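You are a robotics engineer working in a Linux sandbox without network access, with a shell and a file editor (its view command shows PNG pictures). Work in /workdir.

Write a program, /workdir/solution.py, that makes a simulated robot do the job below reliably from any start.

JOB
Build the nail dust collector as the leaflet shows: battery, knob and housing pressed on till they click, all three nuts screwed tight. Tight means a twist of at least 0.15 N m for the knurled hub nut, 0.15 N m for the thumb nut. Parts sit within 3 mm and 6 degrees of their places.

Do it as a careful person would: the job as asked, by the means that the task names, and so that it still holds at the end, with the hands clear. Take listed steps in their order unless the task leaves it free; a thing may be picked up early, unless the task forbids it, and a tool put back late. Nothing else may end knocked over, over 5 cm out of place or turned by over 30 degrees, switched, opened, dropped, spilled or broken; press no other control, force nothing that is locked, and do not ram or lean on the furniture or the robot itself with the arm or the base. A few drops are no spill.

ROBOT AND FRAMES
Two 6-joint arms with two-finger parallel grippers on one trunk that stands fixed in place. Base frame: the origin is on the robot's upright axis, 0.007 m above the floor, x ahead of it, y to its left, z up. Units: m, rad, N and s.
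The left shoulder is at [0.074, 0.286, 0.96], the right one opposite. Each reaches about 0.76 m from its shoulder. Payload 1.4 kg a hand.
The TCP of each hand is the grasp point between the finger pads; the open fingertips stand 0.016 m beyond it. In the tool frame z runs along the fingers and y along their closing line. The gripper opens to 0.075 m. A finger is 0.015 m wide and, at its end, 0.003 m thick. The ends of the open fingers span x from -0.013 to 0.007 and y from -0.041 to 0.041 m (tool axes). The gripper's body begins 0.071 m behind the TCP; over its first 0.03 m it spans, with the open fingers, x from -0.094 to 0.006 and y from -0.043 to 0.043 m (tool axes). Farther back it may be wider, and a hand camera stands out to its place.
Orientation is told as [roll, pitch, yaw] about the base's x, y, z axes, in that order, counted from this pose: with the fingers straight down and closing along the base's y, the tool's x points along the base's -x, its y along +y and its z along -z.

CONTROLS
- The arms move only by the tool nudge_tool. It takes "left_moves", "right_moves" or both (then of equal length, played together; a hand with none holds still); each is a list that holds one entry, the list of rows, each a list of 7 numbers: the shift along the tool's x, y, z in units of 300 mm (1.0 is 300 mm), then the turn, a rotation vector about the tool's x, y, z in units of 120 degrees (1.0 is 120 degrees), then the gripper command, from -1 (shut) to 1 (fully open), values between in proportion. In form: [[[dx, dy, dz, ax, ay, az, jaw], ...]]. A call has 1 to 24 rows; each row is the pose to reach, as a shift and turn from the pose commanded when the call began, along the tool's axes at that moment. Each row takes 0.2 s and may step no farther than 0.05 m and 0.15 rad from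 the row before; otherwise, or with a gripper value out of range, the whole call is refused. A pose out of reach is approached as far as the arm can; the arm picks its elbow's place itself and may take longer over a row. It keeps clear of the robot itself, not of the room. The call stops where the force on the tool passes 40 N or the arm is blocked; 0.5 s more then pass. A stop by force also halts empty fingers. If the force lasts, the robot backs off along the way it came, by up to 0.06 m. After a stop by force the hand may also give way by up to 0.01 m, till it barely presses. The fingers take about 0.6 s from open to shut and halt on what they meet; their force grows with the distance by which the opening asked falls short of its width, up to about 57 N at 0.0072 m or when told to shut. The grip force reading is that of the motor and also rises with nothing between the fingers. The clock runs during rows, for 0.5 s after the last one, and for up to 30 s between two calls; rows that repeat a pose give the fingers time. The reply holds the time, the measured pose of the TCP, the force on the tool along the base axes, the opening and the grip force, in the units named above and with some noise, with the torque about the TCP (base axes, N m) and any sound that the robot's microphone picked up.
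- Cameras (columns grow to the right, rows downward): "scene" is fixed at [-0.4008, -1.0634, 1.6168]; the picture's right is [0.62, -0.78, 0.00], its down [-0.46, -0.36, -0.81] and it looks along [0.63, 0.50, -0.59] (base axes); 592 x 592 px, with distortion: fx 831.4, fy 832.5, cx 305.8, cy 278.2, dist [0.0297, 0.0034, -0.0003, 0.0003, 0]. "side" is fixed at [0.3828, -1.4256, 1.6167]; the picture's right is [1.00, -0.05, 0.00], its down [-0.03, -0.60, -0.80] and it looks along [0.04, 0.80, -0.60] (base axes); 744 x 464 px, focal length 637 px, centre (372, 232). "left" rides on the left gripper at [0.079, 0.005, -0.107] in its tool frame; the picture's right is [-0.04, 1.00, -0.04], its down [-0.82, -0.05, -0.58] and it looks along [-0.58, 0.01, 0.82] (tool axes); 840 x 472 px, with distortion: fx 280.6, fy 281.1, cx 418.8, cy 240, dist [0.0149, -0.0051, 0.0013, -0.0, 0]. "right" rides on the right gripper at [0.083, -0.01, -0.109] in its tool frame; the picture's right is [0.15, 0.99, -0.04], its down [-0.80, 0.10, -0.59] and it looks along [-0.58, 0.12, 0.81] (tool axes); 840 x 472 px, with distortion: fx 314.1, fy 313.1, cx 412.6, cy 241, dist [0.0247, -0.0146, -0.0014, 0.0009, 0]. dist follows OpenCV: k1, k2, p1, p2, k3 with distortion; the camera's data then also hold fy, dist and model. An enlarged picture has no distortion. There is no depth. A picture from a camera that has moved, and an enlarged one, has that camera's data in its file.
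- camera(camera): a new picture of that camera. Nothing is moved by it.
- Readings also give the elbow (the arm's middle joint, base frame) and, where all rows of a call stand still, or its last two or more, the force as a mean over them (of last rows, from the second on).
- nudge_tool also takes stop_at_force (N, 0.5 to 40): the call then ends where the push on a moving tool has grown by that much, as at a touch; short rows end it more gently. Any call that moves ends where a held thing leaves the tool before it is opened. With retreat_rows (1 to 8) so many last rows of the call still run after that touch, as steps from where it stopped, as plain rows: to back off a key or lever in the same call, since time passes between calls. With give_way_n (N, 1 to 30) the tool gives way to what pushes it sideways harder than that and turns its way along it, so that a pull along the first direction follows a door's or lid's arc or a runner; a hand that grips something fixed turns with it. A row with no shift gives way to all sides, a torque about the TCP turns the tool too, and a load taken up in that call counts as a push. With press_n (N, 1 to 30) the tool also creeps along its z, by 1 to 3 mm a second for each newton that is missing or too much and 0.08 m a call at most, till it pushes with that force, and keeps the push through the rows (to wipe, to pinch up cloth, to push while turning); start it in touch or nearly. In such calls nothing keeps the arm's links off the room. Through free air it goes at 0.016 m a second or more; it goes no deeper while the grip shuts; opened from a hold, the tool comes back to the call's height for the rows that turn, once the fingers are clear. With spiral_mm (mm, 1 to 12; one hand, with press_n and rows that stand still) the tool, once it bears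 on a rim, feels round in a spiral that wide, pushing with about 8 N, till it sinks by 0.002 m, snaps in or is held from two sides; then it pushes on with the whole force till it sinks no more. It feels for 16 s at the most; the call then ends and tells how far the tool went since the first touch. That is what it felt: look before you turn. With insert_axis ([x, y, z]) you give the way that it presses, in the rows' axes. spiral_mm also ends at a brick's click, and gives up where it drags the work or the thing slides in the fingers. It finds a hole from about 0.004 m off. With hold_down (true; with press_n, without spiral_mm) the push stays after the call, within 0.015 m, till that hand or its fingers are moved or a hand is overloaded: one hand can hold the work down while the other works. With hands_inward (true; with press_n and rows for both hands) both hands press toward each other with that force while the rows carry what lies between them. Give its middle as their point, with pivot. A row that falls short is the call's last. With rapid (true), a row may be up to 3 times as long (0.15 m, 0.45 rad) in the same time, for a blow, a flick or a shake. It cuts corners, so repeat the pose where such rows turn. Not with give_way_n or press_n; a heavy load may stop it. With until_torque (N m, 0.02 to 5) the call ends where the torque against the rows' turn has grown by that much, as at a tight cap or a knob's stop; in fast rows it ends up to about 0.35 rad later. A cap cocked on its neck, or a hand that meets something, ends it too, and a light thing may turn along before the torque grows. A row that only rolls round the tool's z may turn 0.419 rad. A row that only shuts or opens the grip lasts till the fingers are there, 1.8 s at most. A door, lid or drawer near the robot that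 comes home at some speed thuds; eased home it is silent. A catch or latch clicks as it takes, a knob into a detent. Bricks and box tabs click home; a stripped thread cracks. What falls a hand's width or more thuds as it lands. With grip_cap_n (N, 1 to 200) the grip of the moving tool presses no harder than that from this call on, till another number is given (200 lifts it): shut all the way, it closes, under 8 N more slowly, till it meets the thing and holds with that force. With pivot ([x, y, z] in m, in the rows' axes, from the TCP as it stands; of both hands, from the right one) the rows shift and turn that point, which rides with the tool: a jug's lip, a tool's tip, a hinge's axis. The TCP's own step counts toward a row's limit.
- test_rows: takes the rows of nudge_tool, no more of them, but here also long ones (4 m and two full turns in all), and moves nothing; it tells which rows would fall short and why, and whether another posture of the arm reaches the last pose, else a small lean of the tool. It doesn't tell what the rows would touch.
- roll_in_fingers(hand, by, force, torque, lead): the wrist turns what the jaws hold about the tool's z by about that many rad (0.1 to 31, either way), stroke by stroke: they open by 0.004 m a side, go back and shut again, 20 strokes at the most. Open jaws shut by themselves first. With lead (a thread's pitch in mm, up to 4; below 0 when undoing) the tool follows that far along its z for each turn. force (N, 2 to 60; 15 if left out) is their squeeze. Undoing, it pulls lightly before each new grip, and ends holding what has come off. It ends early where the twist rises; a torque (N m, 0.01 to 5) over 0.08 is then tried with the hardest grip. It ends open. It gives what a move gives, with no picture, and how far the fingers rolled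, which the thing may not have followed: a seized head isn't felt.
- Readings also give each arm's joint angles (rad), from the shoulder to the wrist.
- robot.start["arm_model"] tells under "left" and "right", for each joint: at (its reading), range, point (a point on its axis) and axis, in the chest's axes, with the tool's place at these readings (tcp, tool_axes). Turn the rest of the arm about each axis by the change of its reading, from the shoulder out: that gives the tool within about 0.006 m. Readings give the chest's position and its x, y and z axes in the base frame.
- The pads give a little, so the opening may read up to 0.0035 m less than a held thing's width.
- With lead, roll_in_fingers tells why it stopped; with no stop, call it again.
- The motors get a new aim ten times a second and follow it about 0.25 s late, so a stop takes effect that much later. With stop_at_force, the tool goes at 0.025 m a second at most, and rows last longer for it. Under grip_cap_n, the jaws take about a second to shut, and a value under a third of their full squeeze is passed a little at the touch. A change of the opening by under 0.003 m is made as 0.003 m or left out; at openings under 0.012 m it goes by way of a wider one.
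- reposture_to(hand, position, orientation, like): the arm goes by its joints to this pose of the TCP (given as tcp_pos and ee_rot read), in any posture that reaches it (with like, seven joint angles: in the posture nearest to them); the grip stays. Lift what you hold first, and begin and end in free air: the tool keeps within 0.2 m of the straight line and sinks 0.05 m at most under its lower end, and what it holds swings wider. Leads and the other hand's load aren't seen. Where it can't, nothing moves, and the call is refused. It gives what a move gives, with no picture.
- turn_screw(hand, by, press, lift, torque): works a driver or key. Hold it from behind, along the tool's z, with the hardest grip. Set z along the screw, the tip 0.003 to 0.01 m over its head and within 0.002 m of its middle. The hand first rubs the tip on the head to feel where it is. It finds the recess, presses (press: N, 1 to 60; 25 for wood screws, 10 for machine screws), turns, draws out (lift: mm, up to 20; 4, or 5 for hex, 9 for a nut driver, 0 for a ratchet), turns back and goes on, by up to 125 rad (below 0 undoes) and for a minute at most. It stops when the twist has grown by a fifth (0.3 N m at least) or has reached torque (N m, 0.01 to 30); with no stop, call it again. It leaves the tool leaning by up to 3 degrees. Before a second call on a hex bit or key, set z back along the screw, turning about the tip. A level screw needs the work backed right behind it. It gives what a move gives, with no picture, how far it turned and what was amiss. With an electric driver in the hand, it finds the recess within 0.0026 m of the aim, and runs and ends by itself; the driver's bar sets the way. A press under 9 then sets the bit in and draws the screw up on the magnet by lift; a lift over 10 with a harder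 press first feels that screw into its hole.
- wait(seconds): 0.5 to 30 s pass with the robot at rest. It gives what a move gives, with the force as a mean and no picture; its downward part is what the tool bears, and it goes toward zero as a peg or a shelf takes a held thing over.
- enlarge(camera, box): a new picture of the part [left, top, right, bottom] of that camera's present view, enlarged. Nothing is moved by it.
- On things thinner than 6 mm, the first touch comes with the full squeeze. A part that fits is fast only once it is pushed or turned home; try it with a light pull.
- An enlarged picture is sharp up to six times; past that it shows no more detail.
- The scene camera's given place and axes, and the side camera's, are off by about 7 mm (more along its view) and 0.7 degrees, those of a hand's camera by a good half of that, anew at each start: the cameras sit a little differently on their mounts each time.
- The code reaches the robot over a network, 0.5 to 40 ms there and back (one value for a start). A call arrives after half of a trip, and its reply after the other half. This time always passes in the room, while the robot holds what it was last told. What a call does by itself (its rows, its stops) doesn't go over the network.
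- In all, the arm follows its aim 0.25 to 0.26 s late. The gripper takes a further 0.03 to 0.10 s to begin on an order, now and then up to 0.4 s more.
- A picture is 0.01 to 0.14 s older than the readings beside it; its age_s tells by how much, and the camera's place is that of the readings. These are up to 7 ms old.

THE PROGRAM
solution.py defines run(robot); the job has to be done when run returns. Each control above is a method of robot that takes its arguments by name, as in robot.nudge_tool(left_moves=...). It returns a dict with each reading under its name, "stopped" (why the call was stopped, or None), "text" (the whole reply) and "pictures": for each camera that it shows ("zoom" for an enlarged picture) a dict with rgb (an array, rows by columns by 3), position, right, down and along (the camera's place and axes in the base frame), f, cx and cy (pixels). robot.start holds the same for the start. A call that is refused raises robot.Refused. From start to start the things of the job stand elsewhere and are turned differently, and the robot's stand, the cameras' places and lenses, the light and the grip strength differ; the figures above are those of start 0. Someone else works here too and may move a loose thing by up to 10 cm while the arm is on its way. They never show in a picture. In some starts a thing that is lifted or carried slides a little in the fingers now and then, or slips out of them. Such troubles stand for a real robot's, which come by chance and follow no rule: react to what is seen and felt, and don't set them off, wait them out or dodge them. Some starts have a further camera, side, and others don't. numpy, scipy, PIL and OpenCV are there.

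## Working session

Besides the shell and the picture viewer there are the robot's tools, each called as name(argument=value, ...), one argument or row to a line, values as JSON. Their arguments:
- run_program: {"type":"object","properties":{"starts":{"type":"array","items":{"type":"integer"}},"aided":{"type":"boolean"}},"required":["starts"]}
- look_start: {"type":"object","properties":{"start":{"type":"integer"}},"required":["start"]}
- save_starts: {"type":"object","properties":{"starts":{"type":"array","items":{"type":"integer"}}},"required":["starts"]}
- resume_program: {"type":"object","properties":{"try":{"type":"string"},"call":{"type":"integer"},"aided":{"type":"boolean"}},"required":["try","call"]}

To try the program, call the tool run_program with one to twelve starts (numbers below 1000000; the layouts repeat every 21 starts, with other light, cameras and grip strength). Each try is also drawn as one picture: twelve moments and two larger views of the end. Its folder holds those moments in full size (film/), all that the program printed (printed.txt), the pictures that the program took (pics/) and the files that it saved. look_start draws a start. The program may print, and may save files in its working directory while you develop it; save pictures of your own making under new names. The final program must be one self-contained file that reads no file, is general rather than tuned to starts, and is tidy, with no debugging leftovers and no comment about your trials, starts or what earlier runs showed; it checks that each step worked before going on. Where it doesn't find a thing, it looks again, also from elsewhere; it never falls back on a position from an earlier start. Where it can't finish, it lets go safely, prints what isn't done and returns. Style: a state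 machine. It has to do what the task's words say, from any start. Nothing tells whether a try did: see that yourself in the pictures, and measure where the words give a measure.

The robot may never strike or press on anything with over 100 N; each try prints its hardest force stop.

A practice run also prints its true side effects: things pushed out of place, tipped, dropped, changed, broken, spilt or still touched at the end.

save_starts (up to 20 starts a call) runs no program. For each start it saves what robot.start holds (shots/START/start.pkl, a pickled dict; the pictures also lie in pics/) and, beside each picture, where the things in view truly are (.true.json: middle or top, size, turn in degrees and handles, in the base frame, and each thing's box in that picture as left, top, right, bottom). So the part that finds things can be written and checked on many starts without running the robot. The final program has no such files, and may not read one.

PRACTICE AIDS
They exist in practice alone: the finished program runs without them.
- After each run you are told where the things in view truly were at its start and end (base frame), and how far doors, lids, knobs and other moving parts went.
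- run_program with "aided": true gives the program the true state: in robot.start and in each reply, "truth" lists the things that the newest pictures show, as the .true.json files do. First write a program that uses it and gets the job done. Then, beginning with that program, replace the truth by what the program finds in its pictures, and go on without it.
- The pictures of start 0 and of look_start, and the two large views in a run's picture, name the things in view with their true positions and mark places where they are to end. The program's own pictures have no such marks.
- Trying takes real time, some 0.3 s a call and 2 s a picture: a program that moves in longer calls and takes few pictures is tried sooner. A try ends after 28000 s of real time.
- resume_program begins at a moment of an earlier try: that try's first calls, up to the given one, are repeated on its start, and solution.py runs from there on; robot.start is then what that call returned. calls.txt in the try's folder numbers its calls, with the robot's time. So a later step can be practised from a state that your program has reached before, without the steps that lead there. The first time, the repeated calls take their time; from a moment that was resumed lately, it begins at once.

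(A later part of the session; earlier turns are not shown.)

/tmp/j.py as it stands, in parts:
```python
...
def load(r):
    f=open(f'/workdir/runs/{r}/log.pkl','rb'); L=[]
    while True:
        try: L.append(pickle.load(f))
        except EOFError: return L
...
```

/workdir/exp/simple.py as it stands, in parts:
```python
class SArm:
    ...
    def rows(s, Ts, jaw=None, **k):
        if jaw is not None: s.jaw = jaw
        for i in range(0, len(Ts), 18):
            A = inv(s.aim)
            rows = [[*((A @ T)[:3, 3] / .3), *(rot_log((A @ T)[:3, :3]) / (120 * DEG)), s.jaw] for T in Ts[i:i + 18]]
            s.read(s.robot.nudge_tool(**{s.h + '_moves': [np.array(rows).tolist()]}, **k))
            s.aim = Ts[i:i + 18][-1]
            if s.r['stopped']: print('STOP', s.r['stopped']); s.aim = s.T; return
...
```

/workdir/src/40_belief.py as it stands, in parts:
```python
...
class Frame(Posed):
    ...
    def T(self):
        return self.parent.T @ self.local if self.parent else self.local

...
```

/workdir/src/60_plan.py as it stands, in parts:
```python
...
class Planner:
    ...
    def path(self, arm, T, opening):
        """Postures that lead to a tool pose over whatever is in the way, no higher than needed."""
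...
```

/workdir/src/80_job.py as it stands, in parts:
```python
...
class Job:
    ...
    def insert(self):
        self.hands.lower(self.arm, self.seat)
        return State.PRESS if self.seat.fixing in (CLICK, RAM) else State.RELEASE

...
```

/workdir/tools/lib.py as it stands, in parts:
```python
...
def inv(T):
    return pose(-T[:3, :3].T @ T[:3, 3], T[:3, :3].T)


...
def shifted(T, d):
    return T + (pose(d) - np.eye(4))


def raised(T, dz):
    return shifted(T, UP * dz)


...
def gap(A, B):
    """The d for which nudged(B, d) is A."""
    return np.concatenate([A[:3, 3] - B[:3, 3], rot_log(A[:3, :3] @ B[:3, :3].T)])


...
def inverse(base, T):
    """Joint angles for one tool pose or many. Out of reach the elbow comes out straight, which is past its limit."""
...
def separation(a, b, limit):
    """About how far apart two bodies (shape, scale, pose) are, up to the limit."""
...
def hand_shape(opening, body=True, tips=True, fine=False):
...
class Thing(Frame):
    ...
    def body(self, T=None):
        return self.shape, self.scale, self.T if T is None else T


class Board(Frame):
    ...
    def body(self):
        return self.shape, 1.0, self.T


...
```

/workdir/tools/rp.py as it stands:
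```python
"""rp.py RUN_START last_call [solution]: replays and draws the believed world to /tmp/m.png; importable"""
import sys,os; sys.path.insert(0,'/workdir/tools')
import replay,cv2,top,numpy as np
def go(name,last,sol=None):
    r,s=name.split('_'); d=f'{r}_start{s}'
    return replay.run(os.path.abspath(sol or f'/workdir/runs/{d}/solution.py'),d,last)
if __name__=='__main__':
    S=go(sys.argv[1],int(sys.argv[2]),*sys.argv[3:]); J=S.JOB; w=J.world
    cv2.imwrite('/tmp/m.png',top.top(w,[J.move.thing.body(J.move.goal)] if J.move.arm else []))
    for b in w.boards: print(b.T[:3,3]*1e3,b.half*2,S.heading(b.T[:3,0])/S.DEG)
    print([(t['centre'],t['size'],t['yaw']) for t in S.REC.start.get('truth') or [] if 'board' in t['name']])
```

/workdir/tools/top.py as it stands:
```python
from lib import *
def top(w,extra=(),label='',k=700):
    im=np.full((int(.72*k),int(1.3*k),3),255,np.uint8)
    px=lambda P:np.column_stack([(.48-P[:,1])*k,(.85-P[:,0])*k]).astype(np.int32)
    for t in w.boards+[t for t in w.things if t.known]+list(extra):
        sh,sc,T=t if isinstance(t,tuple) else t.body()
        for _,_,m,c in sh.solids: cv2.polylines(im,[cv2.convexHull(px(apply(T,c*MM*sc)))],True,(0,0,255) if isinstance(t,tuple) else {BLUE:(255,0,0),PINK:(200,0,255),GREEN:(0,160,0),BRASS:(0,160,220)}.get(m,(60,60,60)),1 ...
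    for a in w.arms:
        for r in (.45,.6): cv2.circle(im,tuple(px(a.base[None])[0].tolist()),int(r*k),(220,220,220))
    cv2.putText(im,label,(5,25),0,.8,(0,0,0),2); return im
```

```bash
cd /workdir && export OMP_NUM_THREADS=1 && python tools/show.py 022_start178 2 800 397 398 399r 411r && cp /tmp/m.png /tmp/m1.png && python tools/show.py 022_start177 2 800 117 118r && python -c "
import cv2,numpy as np
cv2.imwrite('/tmp/m.png',np.vstack([cv2.imread('/tmp/m1.png'),cv2.imread('/tmp/m.png')]))"; ./lg 022_174 512 521 'STATE|SETB|sight|held|CALL|mv';  ./lg 022_180 136 168 'STATE|SETB|sight|held|CALL|exam|mv r 12'
```

```text
512 p197  mv r 18 F [1.6 -0.5 1.7] w 75.0 0.1 z 1.0465 
513 p197  mv r 1 F [0.5 -0.2 1.1] w 75.0 0.0 z 1.0465 
514 p197  mv l 14 F [1.3 -1.0 0.2] w 23.3 0.0 z 0.9213 
515 p198  sight l housing ok 0.71 sh 0.68 su 15 [-13.7 3.7 2.2 -6.8 -12.4 -16.5] err [-0.1 11.6 1.6] tilt 0/0 
516 p198  mv l 4 F [-1.3 0.2 0.6] w 23.3 0.1 z 0.8919 
517 p199  sight l housing ok 0.69 sh 0.69 su 2 [-4.3 3.3 1.7 -2.7 -5.8 -8.5] err [1.9 15.1 1.7] tilt 0/0 
517 p199  STATE grasp housing 
518 p199  mv l 9 F [-6.7 2.3 11.3] w 23.7 2.3 z 0.834 
519 p200  sight l housing NO 0.11 sh 0.69 su 3 [0. 0. 0. 0. 0. 0.] err [6.9 0.1 -14.3] tilt 0/18 
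520 p201  sight l housing NO 0.18 sh 0.69 su 5 [0. 0. 0. 0. 0. 0.] err [6.9 0.1 -14.3] tilt 0/18 
520 p201  SETBACK grasp the housing is not where it was expected 
520 p201  STATE recover housing 
521 p201  mv r 0 F [-0.2 -0.2 0.2] w 75.0 0.1 z 1.0465 
137 p72  sight r chassis ok 0.84 sh 0.43 su 2 [-1.1 1. -0.9 -2.2 -3.6 -0.] err [0.6 5.3 0.8] tilt 0/0 
137 p72  sight r battery ok 0.86 sh 0.75 su 0 [-0.8 0.7 -0.9 -8.5 -3.5 1.5] err [-0.1 6.1 1.6] tilt 1/0 
137 p72  STATE check battery 
137 p72  STATE choose damper scale 0.984 cpu 26 real 297 
137 p72  STATE approach damper damper right cost 4.4 seat r 0.58 tilt 28 w 14 
139 p73  exam right damper ok 0.89 sh 1.00 [635.2 -271.8 749.5] err [3.1 4.8 1.1] tilt 0/0 
141 p74  sight r damper NO 0.08 sh 1.00 su 33 [0. 0. 0. 0. 0. 0.] err [18.1 71.8 1.1] tilt 0/0 
142 p75  exam right damper NO 0.11 sh 0.89 [638.1 -272.2 749.1] 
142 p75  SETBACK approach the damper is not where it was expected 
142 p75  STATE recover damper 
146 p75  STATE search damper 
151 p80  exam right damper ok 0.88 sh 1.00 [623.8 -359.3 740.6] err [4.2 4.1 1.6] tilt 0/0 
151 p80  STATE choose damper scale 0.984 cpu 28 real 313 
151 p80  STATE approach damper damper right cost 0.1 seat r 0.37 tilt 7 w 14 
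153 p81  exam right damper ok 0.90 sh 1.00 [380.1 -122.3 757.1] err [-1.4 5.5 1.7] tilt 0/0 
155 p82  sight r damper ok 0.88 sh 1.00 su 1 [0.3 0.9 0.5 -7.6 4.1 -10.5] err [-1.6 6.1 1.2] tilt 1/0 
155 p82  STATE grasp damper 
157 p83  sight r damper ok 0.81 sh 1.00 su 3 [0.4 0.4 0.3 -4.1 9.8 -14.8] err [-1.4 6.4 1.] tilt 1/0 
159 p83  mv r 12 F [-0.6 -0.2 1.0] w 11.1 4.4 z 0.7697 
161 p83  mv r 12 F [-0.2 -0.2 1.8] w 10.2 8.8 z 0.7691 
163 p83  mv r 12 F [0.0 -0.2 -0.8] w 10.2 7.6 z 0.7692 
165 p83  mv r 12 F [0.7 0.2 -0.8] w 10.2 7.1 z 0.7693 
167 p84  sight r damper ok 0.57 sh 0.54 su 6 [-0.6 -0.6 -0.1 8.9 16.4 -0.3] err [-1. 5.4 0.9] tilt 1/0 
167 p84  SETBACK grasp no way to go on with this part 
167 p84  STATE recover damper 
```

View /tmp/m.png

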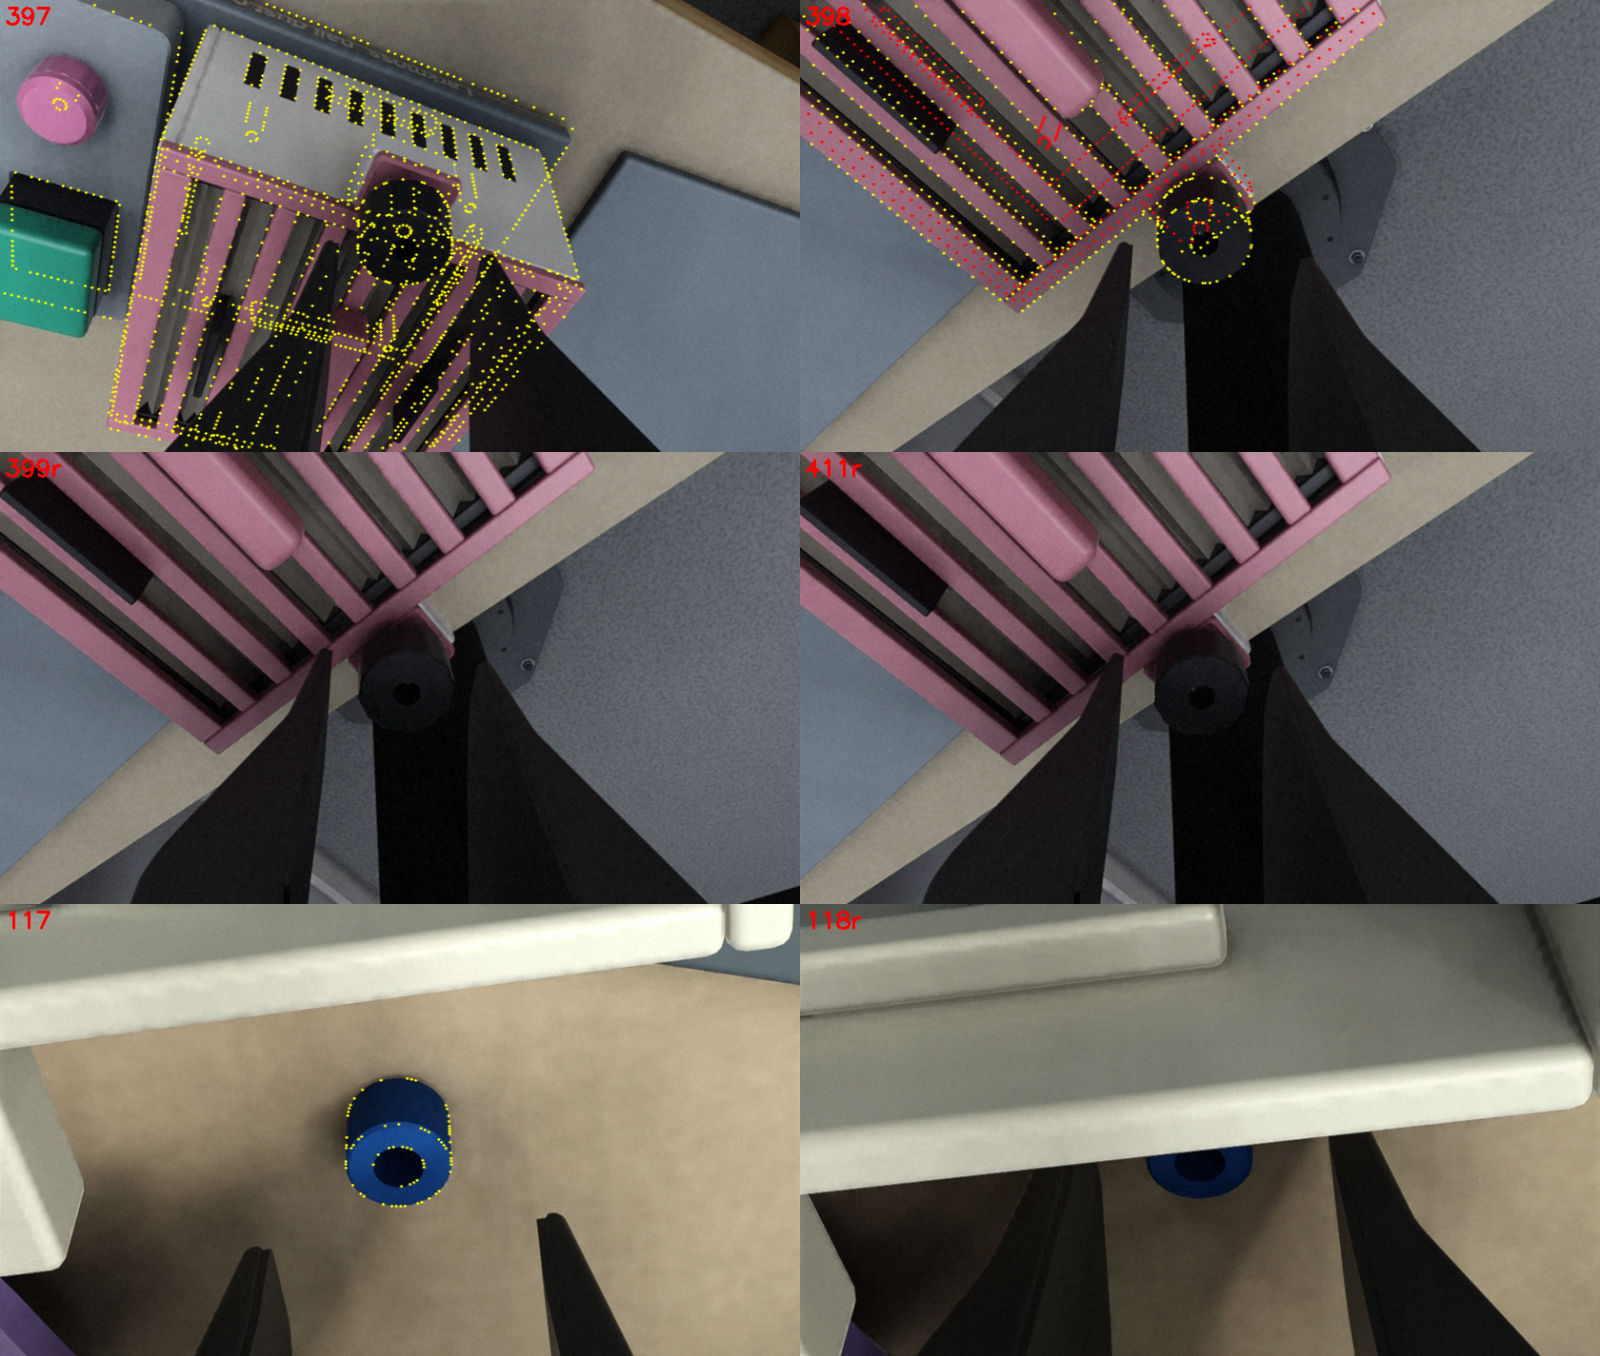

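```bash
cd /workdir && export OMP_NUM_THREADS=1 && python tools/show.py 022_start174 2 800 198 199 200r 199r;  ./lg 022_174 505 545 'STATE|SETB|sight|held|CALL|exam'
```

```text
505 p197  sight r motor ok 0.63 sh 0.26 su 1 [-1.2 0.3 -0.1 2.1 -1. 4.2] err [-3.3 2.3 -1.] tilt 0/0 
505 p197  sight r impeller ok 0.65 sh 0.61 su 2 [0.2 -0.2 -0.3 -0.6 -0.2 4.3] err [-2.7 2.6 -1.4] tilt 0/0 
505 p197  sight r chassis ok 0.73 sh 0.22 su 5 [-0.1 -0.2 0.2 -1.2 -0.8 -5.7] err [-2.4 2.1 -0.5] tilt 0/0 
505 p197  sight r hub nut ok 0.83 sh 1.00 su 0 [0. 0.1 0.2 0.8 0. -0.3] err [-3.4 2.3 -0.7] tilt 1/0 
508 p197  CALL nudge_tool | stopped in row 3 (right hand): the torque grew by the amount asked; the commanded pose is now the measured one {} 
511 p197  STATE choose housing scale 0.933 cpu 59 real 1074 
511 p197  STATE approach housing housing left cost 10.9 [490. 75.] r 0.63 tilt 28 w 7 
515 p198  sight l housing ok 0.71 sh 0.68 su 15 [-13.7 3.7 2.2 -6.8 -12.4 -16.5] err [-0.1 11.6 1.6] tilt 0/0 
517 p199  sight l housing ok 0.69 sh 0.69 su 2 [-4.3 3.3 1.7 -2.7 -5.8 -8.5] err [1.9 15.1 1.7] tilt 0/0 
517 p199  STATE grasp housing 
519 p200  sight l housing NO 0.11 sh 0.69 su 3 [0. 0. 0. 0. 0. 0.] err [6.9 0.1 -14.3] tilt 0/18 
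520 p201  sight l housing NO 0.18 sh 0.69 su 5 [0. 0. 0. 0. 0. 0.] err [6.9 0.1 -14.3] tilt 0/18 
520 p201  SETBACK grasp the housing is not where it was expected 
520 p201  STATE recover housing 
524 p201  STATE search housing 
529 p206  exam scene housing ok 0.77 sh 0.80 [679.2 208.4 797.3] err [-6.3 5.5 1.4] tilt 0/0 
529 p206  STATE choose housing scale 0.934 cpu 66 real 1104 
529 p206  STATE approach housing housing left cost 12.6 seat r 0.62 tilt 41 w 7 
531 p207  sight l housing ok 0.64 sh 0.52 su 6 [-6.1 7.6 4.7 -11.6 -0.7 -14.6] err [-2.8 12.3 0.7] tilt 0/0 
533 p208  sight l housing ok 0.67 sh 0.53 su 1 [-1.1 4.4 0.1 -0.9 1. 10.9] err [0. 12.5 0.7] tilt 0/0 
533 p208  STATE grasp housing 
535 p209  sight l housing ok 0.76 sh 0.59 su 23 [-0.6 -9.8 4.5 19.6 7.4 1.3] err [-4.4 9.4 0.5] tilt 1/0 
537 p210  sight l housing ok 0.69 sh 0.64 su 15 [-3.1 -4.7 4. 10.2 0.3 5.5] err [-5.4 7.4 0.5] tilt 1/0 
539 p211  sight l housing ok 0.71 sh 0.64 su 9 [-2. -4.4 2.9 10.7 1.2 3.] err [-6.1 6.5 0.6] tilt 1/0 
543 p212  sight l housing ok 0.68 sh 0.66 su 0 [0.2 0.2 -0. 0.3 7. 2.2] err [-6.1 3. 1.8] tilt 2/1 
543 p212  STATE carry housing housing left cost 10.4 [490. 75.] r 0.62 tilt 43 w 7 
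544 p212  STATE set_down housing 
545 p213  held housing ok 0.68/0.68 err [-10. 1.3 1.2] tilt 1/1 
```

View /tmp/m.png

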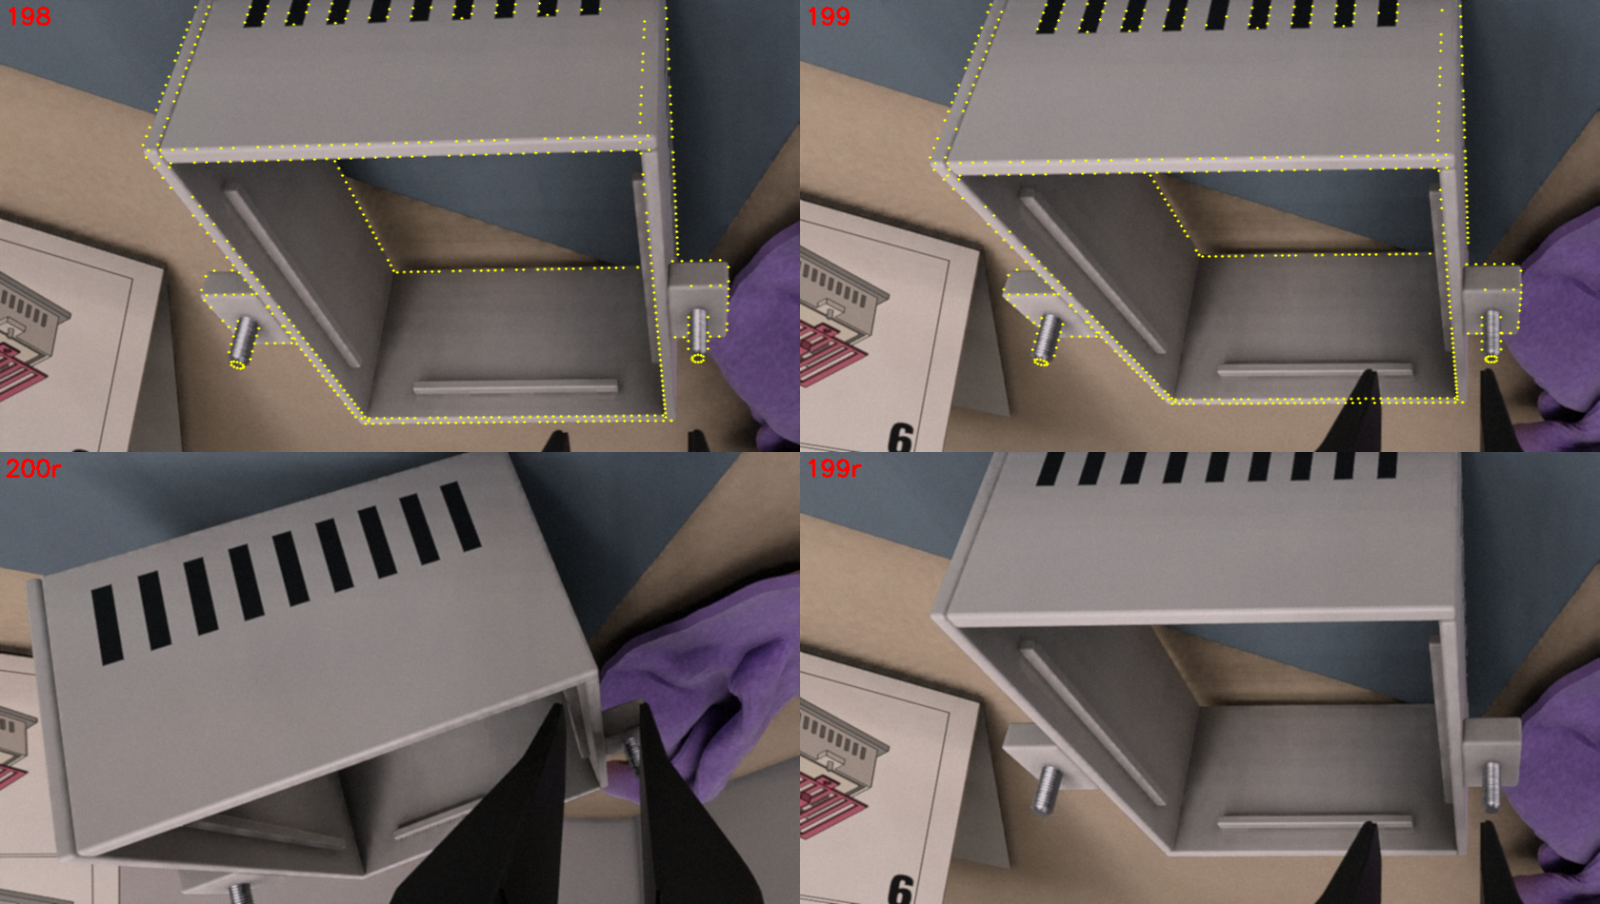

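```bash
cd /workdir && export OMP_NUM_THREADS=1 && ./lg 022_174 530 543 'mv|M' | grep mv; cat > /tmp/t.py <<'E'
import sys; sys.path.insert(0,'/workdir/tools')
import rp, numpy as np, pickle
m=rp.go('022_174',517)
J=m.JOB; w=J.world; P=J.planner; mv=J.move; t=mv.thing
np.set_printoptions(precision=1,suppress=True)
print('hand in housing',(m.inv(t.T)@mv.hand)[:3,3]*1e3/t.scale,(m.inv(t.T)@mv.hand)[:3,2], 'now', m.gap(mv.hand,mv.arm.T)*1e3)
for dz in (0,5,10,20,30): print(dz,m.separation((m.hand_shape(23),1.0,m.raised(mv.hand,dz*1e-3)),t.body(),0.03)*1e3)
for dx in (-10,-5,5,10): print('dx',dx,m.separation((m.hand_shape(23),1.0,m.shifted(mv.hand,t.T[:3,0]*dx*1e-3)),t.body(),0.03)*1e3)
print(mv.arm.faults*1e3, mv.arm.true_q, m.inverse(mv.arm.base,mv.hand))
f=open('/workdir/runs/022_start174/log.pkl','rb')
for i in range(545):
    n,k,r=pickle.load(f)
    if i>=514:
        h=[x for x in r.get('truth') or [] if 'housing' in x['name']]
        print(i,r.get('left_tcp_pos'),r.get('left_ee_rot'),h and (h[0]['centre'],h[0]['yaw'],h[0]['tilt']))
E
python /tmp/t.py 2>&1 | tail -44
```

```text
530 p206  mv l 6 F [3.8 -1.2 -1.0] M [0.03 0.06 0.0] w 23.3 0.0 z 0.926 
532 p207  mv l 16 F [-2.2 0.0 -0.2] M [0.01 0.02 0.03] w 23.3 0.0 z 0.8871 
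534 p208  mv l 9 F [0.2 -0.8 0.0] M [0.01 -0.02 -0.01] w 23.3 0.3 z 0.8275 
536 p209  mv l 4 F [0.7 0.2 0.8] M [-0.04 0.0 -0.03] w 23.3 0.0 z 0.8205 
538 p210  mv l 3 F [5.5 0.8 -0.5] M [0.01 0.04 0.03] w 23.3 0.0 z 0.8221 
540 p211  mv l 3 F [2.8 0.0 0.1] M [-0.02 0.06 -0.05] w 23.3 0.0 z 0.8205 
541 p211  mv l 1 F [0.3 0.3 -0.3] M [0.09 -0.11 -0.01] w 7.0 51.9 z 0.8203 
542 p211  mv l 3 F [0.3 -0.4 -2.3] M [-0.02 0.04 -0.01] w 7.0 51.9 z 0.8461 
stop at 518
quit
hand in housing [ 36.1 -58.   61.4] [-0.6  0.  -0.8] now [   1.2    3.5  -65.5   39.4 -114.2    3.3]
0 3.894420004886275
5 4.455192729885692
10 5.688760401875997
20 5.9581939393474705
30 7.86392934964697
dx -10 -2.0540897245847236
dx -5 2.7379940459293097
dx 5 0.2886639839193809
dx 10 -0.9787936495831185
[  2.1   0.3 -10.8  37.4 -12.2  17.2  -1.5   0.6   0.8   2.    1.9   1.    0.7   2.   18.1] [-0.1  1.2  0.4  1.1 -0.2 -0.4] [-0.2  1.   1.1  0.5 -0.3 -0.4]
514 [0.6328, 0.2268, 0.9213] [-0.054, -0.527, 0.367] ([0.684, 0.187, 0.799], -161.0, 0)
515 None None ([0.684, 0.187, 0.799], -161.0, 0)
516 [0.6472, 0.2329, 0.8919] [-0.049, -0.545, 0.388] ([0.684, 0.187, 0.799], -161.0, 0)
517 None None ([0.684, 0.187, 0.799], -161.0, 0)
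518 [0.6401, 0.2482, 0.834] [0.021, -0.658, 0.37] ([0.679, 0.202, 0.815], -161.0, 18)
519 None None ([0.679, 0.202, 0.815], -161.0, 18)
520 None None ([0.679, 0.202, 0.815], -161.0, 18)
521 [0.64, 0.2485, 0.8339] [0.023, -0.658, 0.37] ([0.679, 0.203, 0.815], -161.0, 19)
522 [0.6393, 0.2496, 0.8366] [0.033, -0.663, 0.36] ([0.679, 0.202, 0.815], -161.0, 18)
523 [0.6406, 0.2465, 0.8366] [0.017, -0.66, 0.367] ([0.68, 0.192, 0.799], -163.0, 0)
524 [0.6386, 0.2466, 0.9036] [0.023, -0.654, 0.364] ([0.68, 0.192, 0.799], -164.0, 0)
525 None None ([0.68, 0.192, 0.799], -164.0, 0)
526 None None ([0.68, 0.192, 0.799], -164.0, 0)
527 None None ([0.68, 0.192, 0.799], -164.0, 0)
528 None None ([0.68, 0.192, 0.799], -164.0, 0)
529 None None ([0.68, 0.192, 0.799], -164.0, 0)
530 [0.6584, 0.1292, 0.926] [-0.075, -0.758, 0.351] ([0.68, 0.192, 0.799], -164.0, 0)
531 None None ([0.68, 0.192, 0.799], -164.0, 0)
532 [0.6283, 0.2169, 0.8871] [0.054, -0.738, -1.274] ([0.68, 0.192, 0.799], -164.0, 0)
533 None None ([0.68, 0.192, 0.799], -164.0, 0)
534 [0.6287, 0.2155, 0.8275] [0.06, -0.792, -1.293] ([0.68, 0.192, 0.799], -164.0, 0)
535 None None ([0.68, 0.192, 0.799], -164.0, 0)
536 [0.6245, 0.2083, 0.8205] [0.049, -0.799, -1.302] ([0.68, 0.192, 0.799], -164.0, 0)
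537 None None ([0.68, 0.192, 0.799], -164.0, 0)
538 [0.6217, 0.2043, 0.8221] [0.051, -0.794, -1.295] ([0.68, 0.192, 0.799], -164.0, 0)
539 None None ([0.68, 0.192, 0.799], -164.0, 0)
540 [0.6199, 0.2043, 0.8205] [0.044, -0.791, -1.299] ([0.68, 0.192, 0.799], -164.0, 0)
541 [0.6201, 0.2046, 0.8203] [0.044, -0.791, -1.299] ([0.679, 0.192, 0.799], -163.0, 0)
542 [0.6169, 0.2049, 0.8461] [0.023, -0.783, -1.281] ([0.674, 0.193, 0.822], -163.0, 1)
543 None None ([0.674, 0.193, 0.822], -163.0, 1)
544 [0.4641, 0.0084, 0.8428] [-0.104, -0.803, 0.066] ([0.498, 0.071, 0.818], -91.0, 1)
```

```bash
cd /workdir && cat > /tmp/sg.py <<'E'
import glob,pickle,sys
for f in sorted(glob.glob('/workdir/runs/02[0-9]_start*/log.pkl')):
    if f<'/workdir/runs/'+sys.argv[1]: continue
    F=open(f,'rb'); seq=[]; out=[]; prev={}
    while True:
        try: n,k,r=pickle.load(F)
        except Exception: break
        if n!='nudge_tool':
            if len(seq)>1: out.append(' '.join(seq))
            seq=[]; continue
        h='left' if 'left_moves' in k else 'right'; rows=k[h+'_moves'][0]
        o=(rows[0][6]+1)*37.5
        if len(rows)==12 and max(abs(x) for x in rows[-1][:6])<1e-9: seq.append('%.0f>%.1f:%.1f/%.0f%s'%(prev[h],o,r[h+'_gripper_width']*1e3,r[h+'_grip_force'],'S' if r['stopped'] else ''))
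        prev[h]=r[h+'_gripper_width']*1e3
    for o in out: print(f[14:17],f[23:26],o)
E
python /tmp/sg.py 021
```

```text
021 149 30>11.4:10.5/7S 10>11.4:11.6/3
021 154 29>11.0:9.6/9S 10>11.0:11.2/1
021 154 29>11.0:13.9/0S 14>11.0:11.5/4
021 154 29>11.0:9.6/9S 10>11.0:11.2/4
021 155 30>12.2:11.6/6 20>12.2:11.3/6 20>12.2:11.1/6 21>12.2:12.4/2
021 155 30>12.2:11.3/6S 11>12.2:11.3/6 19>12.2:11.1/6 20>12.2:11.1/7S 11>12.2:11.1/8 21>12.2:12.4/2
021 156 29>11.0:13.6/0S 14>11.0:11.4/4
021 156 29>11.0:11.0/3S 11>11.0:11.0/4
021 158 30>11.8:10.5/6 19>11.8:12.0/2
021 158 30>11.8:10.7/6 19>11.8:12.0/1
021 161 30>12.2:11.4/7 19>12.2:11.3/6 20>12.2:12.2/2
021 161 30>12.2:11.2/7 19>12.2:12.2/2
021 161 30>12.1:11.1/7 19>12.1:12.7/4
021 161 30>12.2:11.7/6S 12>12.2:11.7/7 19>12.2:12.3/3
021 161 30>12.2:11.6/7S 12>12.2:11.6/8 20>12.2:11.8/6 20>12.2:12.5/4
021 161 30>12.2:11.2/7 19>12.2:11.4/6S 11>12.2:11.4/6 20>12.2:12.2/3
021 164 29>11.3:7.0/36 18>11.3:11.5/2
021 164 29>11.3:12.1/4S 12>11.3:9.7/10S 10>11.3:10.8/16 19>11.3:11.3/3
021 164 29>11.3:11.3/3S 11>11.3:11.3/3
021 164 30>11.3:11.7/3S 12>11.3:11.7/4
021 167 30>12.1:12.4/3S 12>12.1:12.4/4
021 167 30>12.1:11.4/9S 11>12.1:11.4/9 19>12.1:11.6/8S 12>12.1:11.6/8 21>12.1:12.4/5
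021 167 30>12.1:11.8/8S 12>12.1:11.8/8
021 167 30>12.1:11.5/7S 12>12.1:11.5/7 19>12.1:11.3/8S 11>12.1:11.3/7 20>12.1:11.3/8 21>12.1:11.0/7S 11>12.1:11.0/8
022 172 29>11.0:9.2/12 18>11.0:11.1/3
022 172 29>11.0:9.7/10S 10>11.0:11.6/4
022 174 29>11.1:10.1/7S 10>11.1:9.4/11 18>11.1:9.7/9S 10>11.1:11.4/3
022 178 29>11.2:10.5/7S 10>11.2:11.5/3
022 178 29>11.2:13.6/11 18>11.2:13.3/13 19>11.2:13.6/11 21>11.2:13.6/10
022 180 30>11.8:11.1/4 19>11.8:10.2/9 20>11.8:10.2/8 21>11.8:10.2/7
022 180 30>11.8:10.5/6 19>11.8:12.0/2
022 180 30>11.8:10.8/5S 11>11.8:10.8/6 19>11.8:12.0/1
022 181 30>12.3:11.6/6S 12>12.3:11.6/7 20>12.3:12.0/6S 12>12.3:12.0/6 20>12.3:12.4/4
022 181 30>12.3:12.0/6 19>12.3:12.4/5
022 183 30>11.6:10.9/8 19>11.6:10.4/9 20>11.6:12.0/3
022 184 30>11.8:10.5/7 19>11.8:11.9/2
022 186 30>11.5:14.4/0S 14>11.5:11.7/2
022 187 30>11.2:9.6/11 18>11.2:11.6/4
022 187 30>11.2:10.4/7S 10>11.2:11.6/3
022 187 29>11.2:11.6/2S 12>11.2:11.6/2
```

```bash
cd /workdir && export OMP_NUM_THREADS=1 && sed -n 118,166p src/20_shape.py && cat dr && sed -n 1,200p tools/dry.py | head -150
```

```text
        return self

    def hits(self, eye, points):
        """For each solid and ray from the eye, where the ray enters: 1 is at its point, inf is a miss."""
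        along = (self.normals @ (points - eye).T).astype(np.float32)
        along[np.abs(along) < 1e-9] = 1e-9
        t = (self.offsets - self.normals @ eye).astype(np.float32)[:, None] / along
        inward, outward = np.where(along < 0, t, -np.inf), np.where(along > 0, t, np.inf)
        spans = list(zip(self.first, [*self.first[1:], None]))
        enter = np.array([inward[a:b].max(0) for a, b in spans])
        leave = np.array([outward[a:b].min(0) for a, b in spans])
        return np.where((enter < leave) & (enter > 0), enter, np.inf)

    def distance(self, points):
        """How far at least the points are from the shape; below zero inside it."""
        beyond = points @ self.normals.T - self.offsets
        return np.maximum.reduceat(beyond, self.first, axis=1).min(1)

    def outline(self, eye):
        """Edge points as seen from the eye: places, directions across the edge, materials, and which are in view."""
        ray = eye - self.anchor
        across = np.cross(self.tangent, ray)
        clear = np.linalg.norm(across, axis=1)
        across, ray = unit(across), unit(ray)
        f1, f2 = np.sum(self.n1 * ray, 1), np.sum(self.n2 * ray, 1)
        drawn, smooth = self.owner < 0, self.side != 0
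        outward = np.where(drawn[:, None], self.n2, self.n1 + self.n2)
        across *= np.where(smooth, self.side, np.sign(np.sum(across * outward, 1) + 1e-9))[:, None]
        crease = ~drawn & ~smooth & (f1 > 0.15) & (f2 > 0.15) & (self.radius < 1.1 * MM)
        shown = np.where(drawn, f1 > 0.2, np.where(smooth, clear > 2.5 * self.radius, (f1 * f2 < 0) | crease))
        grazing = np.minimum(self.radius / np.maximum(clear, 1e-9), 0.9)[:, None]
        toward = unit(ray - self.tangent * np.sum(ray * self.tangent, 1)[:, None])
        points = self.anchor + self.radius[:, None] * np.where(
            crease[:, None], unit(outward), across * np.sqrt(1 - grazing ** 2) + toward * grazing)
        return points, across, np.where(crease, CREASE, self.material), shown


def separation(a, b, limit):
    """About how far apart two bodies (shape, scale, pose) are, up to the limit."""
    for (shape, scale, T), (other, other_scale, other_T) in ((a, b), (b, a)):
        relative = inv(T) @ other_T
        if norm(apply(relative, other.middle * other_scale) - shape.middle * scale) > (
                shape.extent * scale + other.extent * other_scale + limit):
            break
        points = apply(relative, other.probes * other_scale) / scale
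        points = points[np.all((points > shape.low - abs(limit)) & (points < shape.high + abs(limit)), 1)]
        if len(points):
            limit = min(limit, shape.distance(points).min() * scale)
    return limit
cd /workdir; cat src/*.py > tools/lib.py; export OMP_NUM_THREADS=1; a=${1:-0}; b=${2:-20}; (python tools/dry.py $(seq $a 2 $b) > /tmp/a.txt 2>&1 &  python tools/dry.py $(seq $((a+1)) 2 $b) >/tmp/b.txt 2>&1; wait); cat /tmp/a.txt /tmp/b.txt | grep -v "is built" | uniq -c | cut -c6-170
"""dry run of the state machine with a perfect kinematic robot and no vision"""
import sys,os,time; sys.path.insert(0,'/workdir/tools')
os.makedirs('/tmp/dry',exist_ok=True); os.chdir('/tmp/dry')
import emu,lib; from emu import *
exec(open('/workdir/exp/dev.py').read(),lib.__dict__)
class Fake:
    class Refused(Exception): pass
    def __init__(s,e): s.start=e.start; s.t=0; s.width={'left':.075,'right':.075}; s.hits=[]; s.turn=0
    def reply(s,**k):
        r=dict(s.start); r.update(pictures={},time=s.t,stopped=None,truth=None)
        for h,T in s.T.items():
            R=T[:3,:3]@rot_y(-math.pi); r[h+'_tcp_pos']=T[:3,3].round(5).tolist(); r[h+'_ee_rot']=[math.atan2(R[2,1],R[2,2]),-math.asin(R[2,0]),math.atan2(R[1,0],R[0,0])]
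            r[h+'_gripper_width']=s.width[h]; r[h+'_contact_force']=[0,0,0]
        r.update(k); return r
    def wait(s,seconds): return s.reply()
    def nudge_tool(s,**kw):
        h='left' if 'left_moves' in kw else 'right'; rows=kw[h+'_moves'][0]; J=lib.JOB; w=J.world; arm=getattr(w,h); assert len(rows)<=24; prev=np.eye(4); k={}; lim=3 if kw.get('rapid') else 1
        for r in rows:
            S=pose(np.array(r[:3])*.3,rot_exp(np.array(r[3:6])*120*DEG)); d=gap(S,prev); prev=S; assert norm(d[:3])<.05*lim and norm(d[3:])<.15*lim
            c=J.planner.clearance((hand_shape(round(max(s.width[h],(r[6]+1)/2*.075)/MM)),1.,s.cmd[h]@S),w.bodies([arm.load,J.move.thing]),.01)
            if c<0 and not (arm.load and arm.force[2]>1): s.hits.append((lib.REC.n,round(float(c)*1e3,1)))
        s.t+=.2*len(rows)+.5; s.T[h]=s.cmd[h]=s.cmd[h]@S; o=(r[6]+1)/2*.075
        if not arm.load or o>s.width[h]: s.width[h]=o or (.022 if J.seat.thing else J.move.width)
        if arm.load:
            X=s.T[h]@arm.load.local; seat=J.move.seat
            if seat: pen=seat.pose(.006*(seat.fixing==THREAD))[2,3]-X[2,3] if norm((seat.pose()-X)[:2,3])<.01 else 0
            else: pen=w.ground(X[None,:3,3],w.things)[0]-arm.load.corners(X)[:,2].min()
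            if pen>0: s.T[h]=raised(s.T[h],pen); k[h+'_contact_force']=[0,0,round(pen*1700,1)]
            if pen>.008: k['heard']='snap'
        if 'until_torque' in kw:
            n=J.seat.thing; n.local[2,3]-=min(.004,J.seat.misfit(n)[1])
            if J.seat.misfit(n)[1]<.001: s.T[h]=s.cmd[h]=s.cmd[h]@inv(S); k['stopped']='torque'
        return s.reply(**k)
World.look=lambda s,c,thing:True
Hands.watch=lambda s,a,t,l=():None
World.find_fingers=lambda s,a:True
World.rest=lambda s,t:None
Frame.pin=lambda s,l,sg:None
def inspect(s,arm,t,afresh):
    w=s.world
    if lean(t.T)<30*DEG and t.parent is w.table and getattr(t,'moved',0):
        T=t.T; t.local=inv(w.table.T)@pose([*T[:2,3],w.ground(T[None,:3,3],w.things)[0]],rot_exp(unit(np.cross(T[:3,2],UP))*lean(T))@T[:3,:3])
Hands.inspect=inspect
_lg=Hands.let_go
def lg(s,arm,b): arm.load.moved=1; _lg(s,arm,b)
Hands.let_go=lg
def scan(s,cams):
    w=s.world
    if w.chassis.known: return
    ch=[t for t in e.truth if 'chassis' in t['name']][0]; w.table.local[2,3]=ch['foot_top_z'][0]; w.belief.scale=ch['size'][0]/.2
    if st>20:
        w.belief.scale=rng.uniform(.92,1.03); off=rng.normal(0,.005,3); w.table.local[2,3]+=off[2]
        for t in e.truth: t['centre']=t['centre']+off
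    for t in e.truth:
        k=TRUE.get(t['name'])
        if 'board' in t['name']:
            B=Board(w.belief,t['size'][0]); B.put(w.table,pose([*t['centre'][:2],w.table.T[2,3]],rot_z(t['yaw']*DEG)),spread(1,1)); w.boards.append(B)
        free=[x for x in w.all(k) if not x.known]
        if not free: continue
        R=rot_z(t['yaw']*DEG)
        if t['tilt']>20: R=rot_z(rng.uniform(0,7))@rot_y(t['tilt']*DEG)@rot_z(rng.integers(4)*math.pi/2)
        free[0].put(w.table,pose(np.array(t['centre'])-R@k.shape.middle*w.belief.scale,R),spread(1,1)); free[0].known=True
    if len(w.boards)<2:
        import pickle; W=pickle.load(open(f'/tmp/world{105+st%21}.pkl','rb'))[0]; d=w.chassis.middle-W.all(W.things[4].kind)[0].middle
        for b in W.boards:
            if all(norm((b.T-x.T)[:2,3])>.1 for x in w.boards):
                B=Board(w.belief,2*b.half); B.put(w.table,pose([*(b.T[:3,3]+d)[:2],w.table.T[2,3]],rot_z(heading(b.T[:3,0]))),spread(1,1)); w.boards.append(B)
def scan2(s,cams):
    w=s.world; new=not w.chassis.known; scan(s,cams)
    if new and st>20:
        t=[w.chassis,*w.loose()][rng.integers(15)]; H=cv2.convexHull(np.vstack([apply(b.T,b.shape.corners) for b in w.boards])[:,:2].astype(np.float32))
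        for _ in range(50):
            T=shifted(t.T,rot_z(rng.uniform(0,7))[:,0]*rng.uniform(.03,.1)); m=apply(T,t.shape.middle); g=w.ground(t.corners(T),w.things); T=raised(T,g.max()-t.corners(T)[:,2].min())
            if np.ptp(g)<.002 and cv2.pointPolygonTest(H,m[:2].tolist(),True)>0 and min(distance_from(a,m) for a in w.arms)<.62 and all(separation(t.body(T),b,.02)>.015 for b in w.bodies([t,*w.boards])): t.local=inv(w.table.T)@T; break
Scout.scan=scan2; Scout.map_table=lambda s,v:None
from top import top
_rec=Job.recover
def rec(s):
    if sum(s.setbacks.values())==1: cv2.imwrite(f'/tmp/dry/fail{st}.png',top(s.world,[(hand_shape(30),1,s.move.hand)] if s.move.arm else [],str(st)))
    return _rec(s)
Job.recover=rec
_sv=Job.survey
def sv(s):
    r=_sv(s); b=s.planner.berth(); cv2.imwrite(f'/tmp/dry/start{st}.png',top(s.world,[] if b is None else [s.world.chassis.body(b)],str(st))); return r
Job.survey=sv
for st in map(int,sys.argv[1:]):
    os.makedirs(f'/tmp/dry/{st}',exist_ok=True); os.chdir(f'/tmp/dry/{st}'); rng=np.random.default_rng(st); t0=time.time()
    e=Emu(105+st%21); F=Fake(e); lib.JOB=J=Job(lib.Recorder(F)); F.T={a.side:a.reading for a in J.world.arms}; F.cmd=dict(F.T); J.run()
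    L=[l.split('carry')[1].strip() for l in open('my.txt') if 'STATE carry' in l]; ch=[t for t in e.truth if 'chassis' in t['name']][0]
    print(st,'moves',len(L),'sim %.0f cpu %.0f'%(F.t,time.time()-t0),'r %.3f->%.3f'%(distance_from(J.world.right,np.array(ch['centre'])),distance_from(J.world.right,J.world.chassis.middle)),'hits',len(F.hits),min(F.hits,key=lambda h:h[1],default=''),
          ' '.join(l.split(' cost')[0].split()[-2][:4]+l.split(' cost')[0].split()[-1][0].upper() for l in L if 'seat' not in l),flush=True)
```

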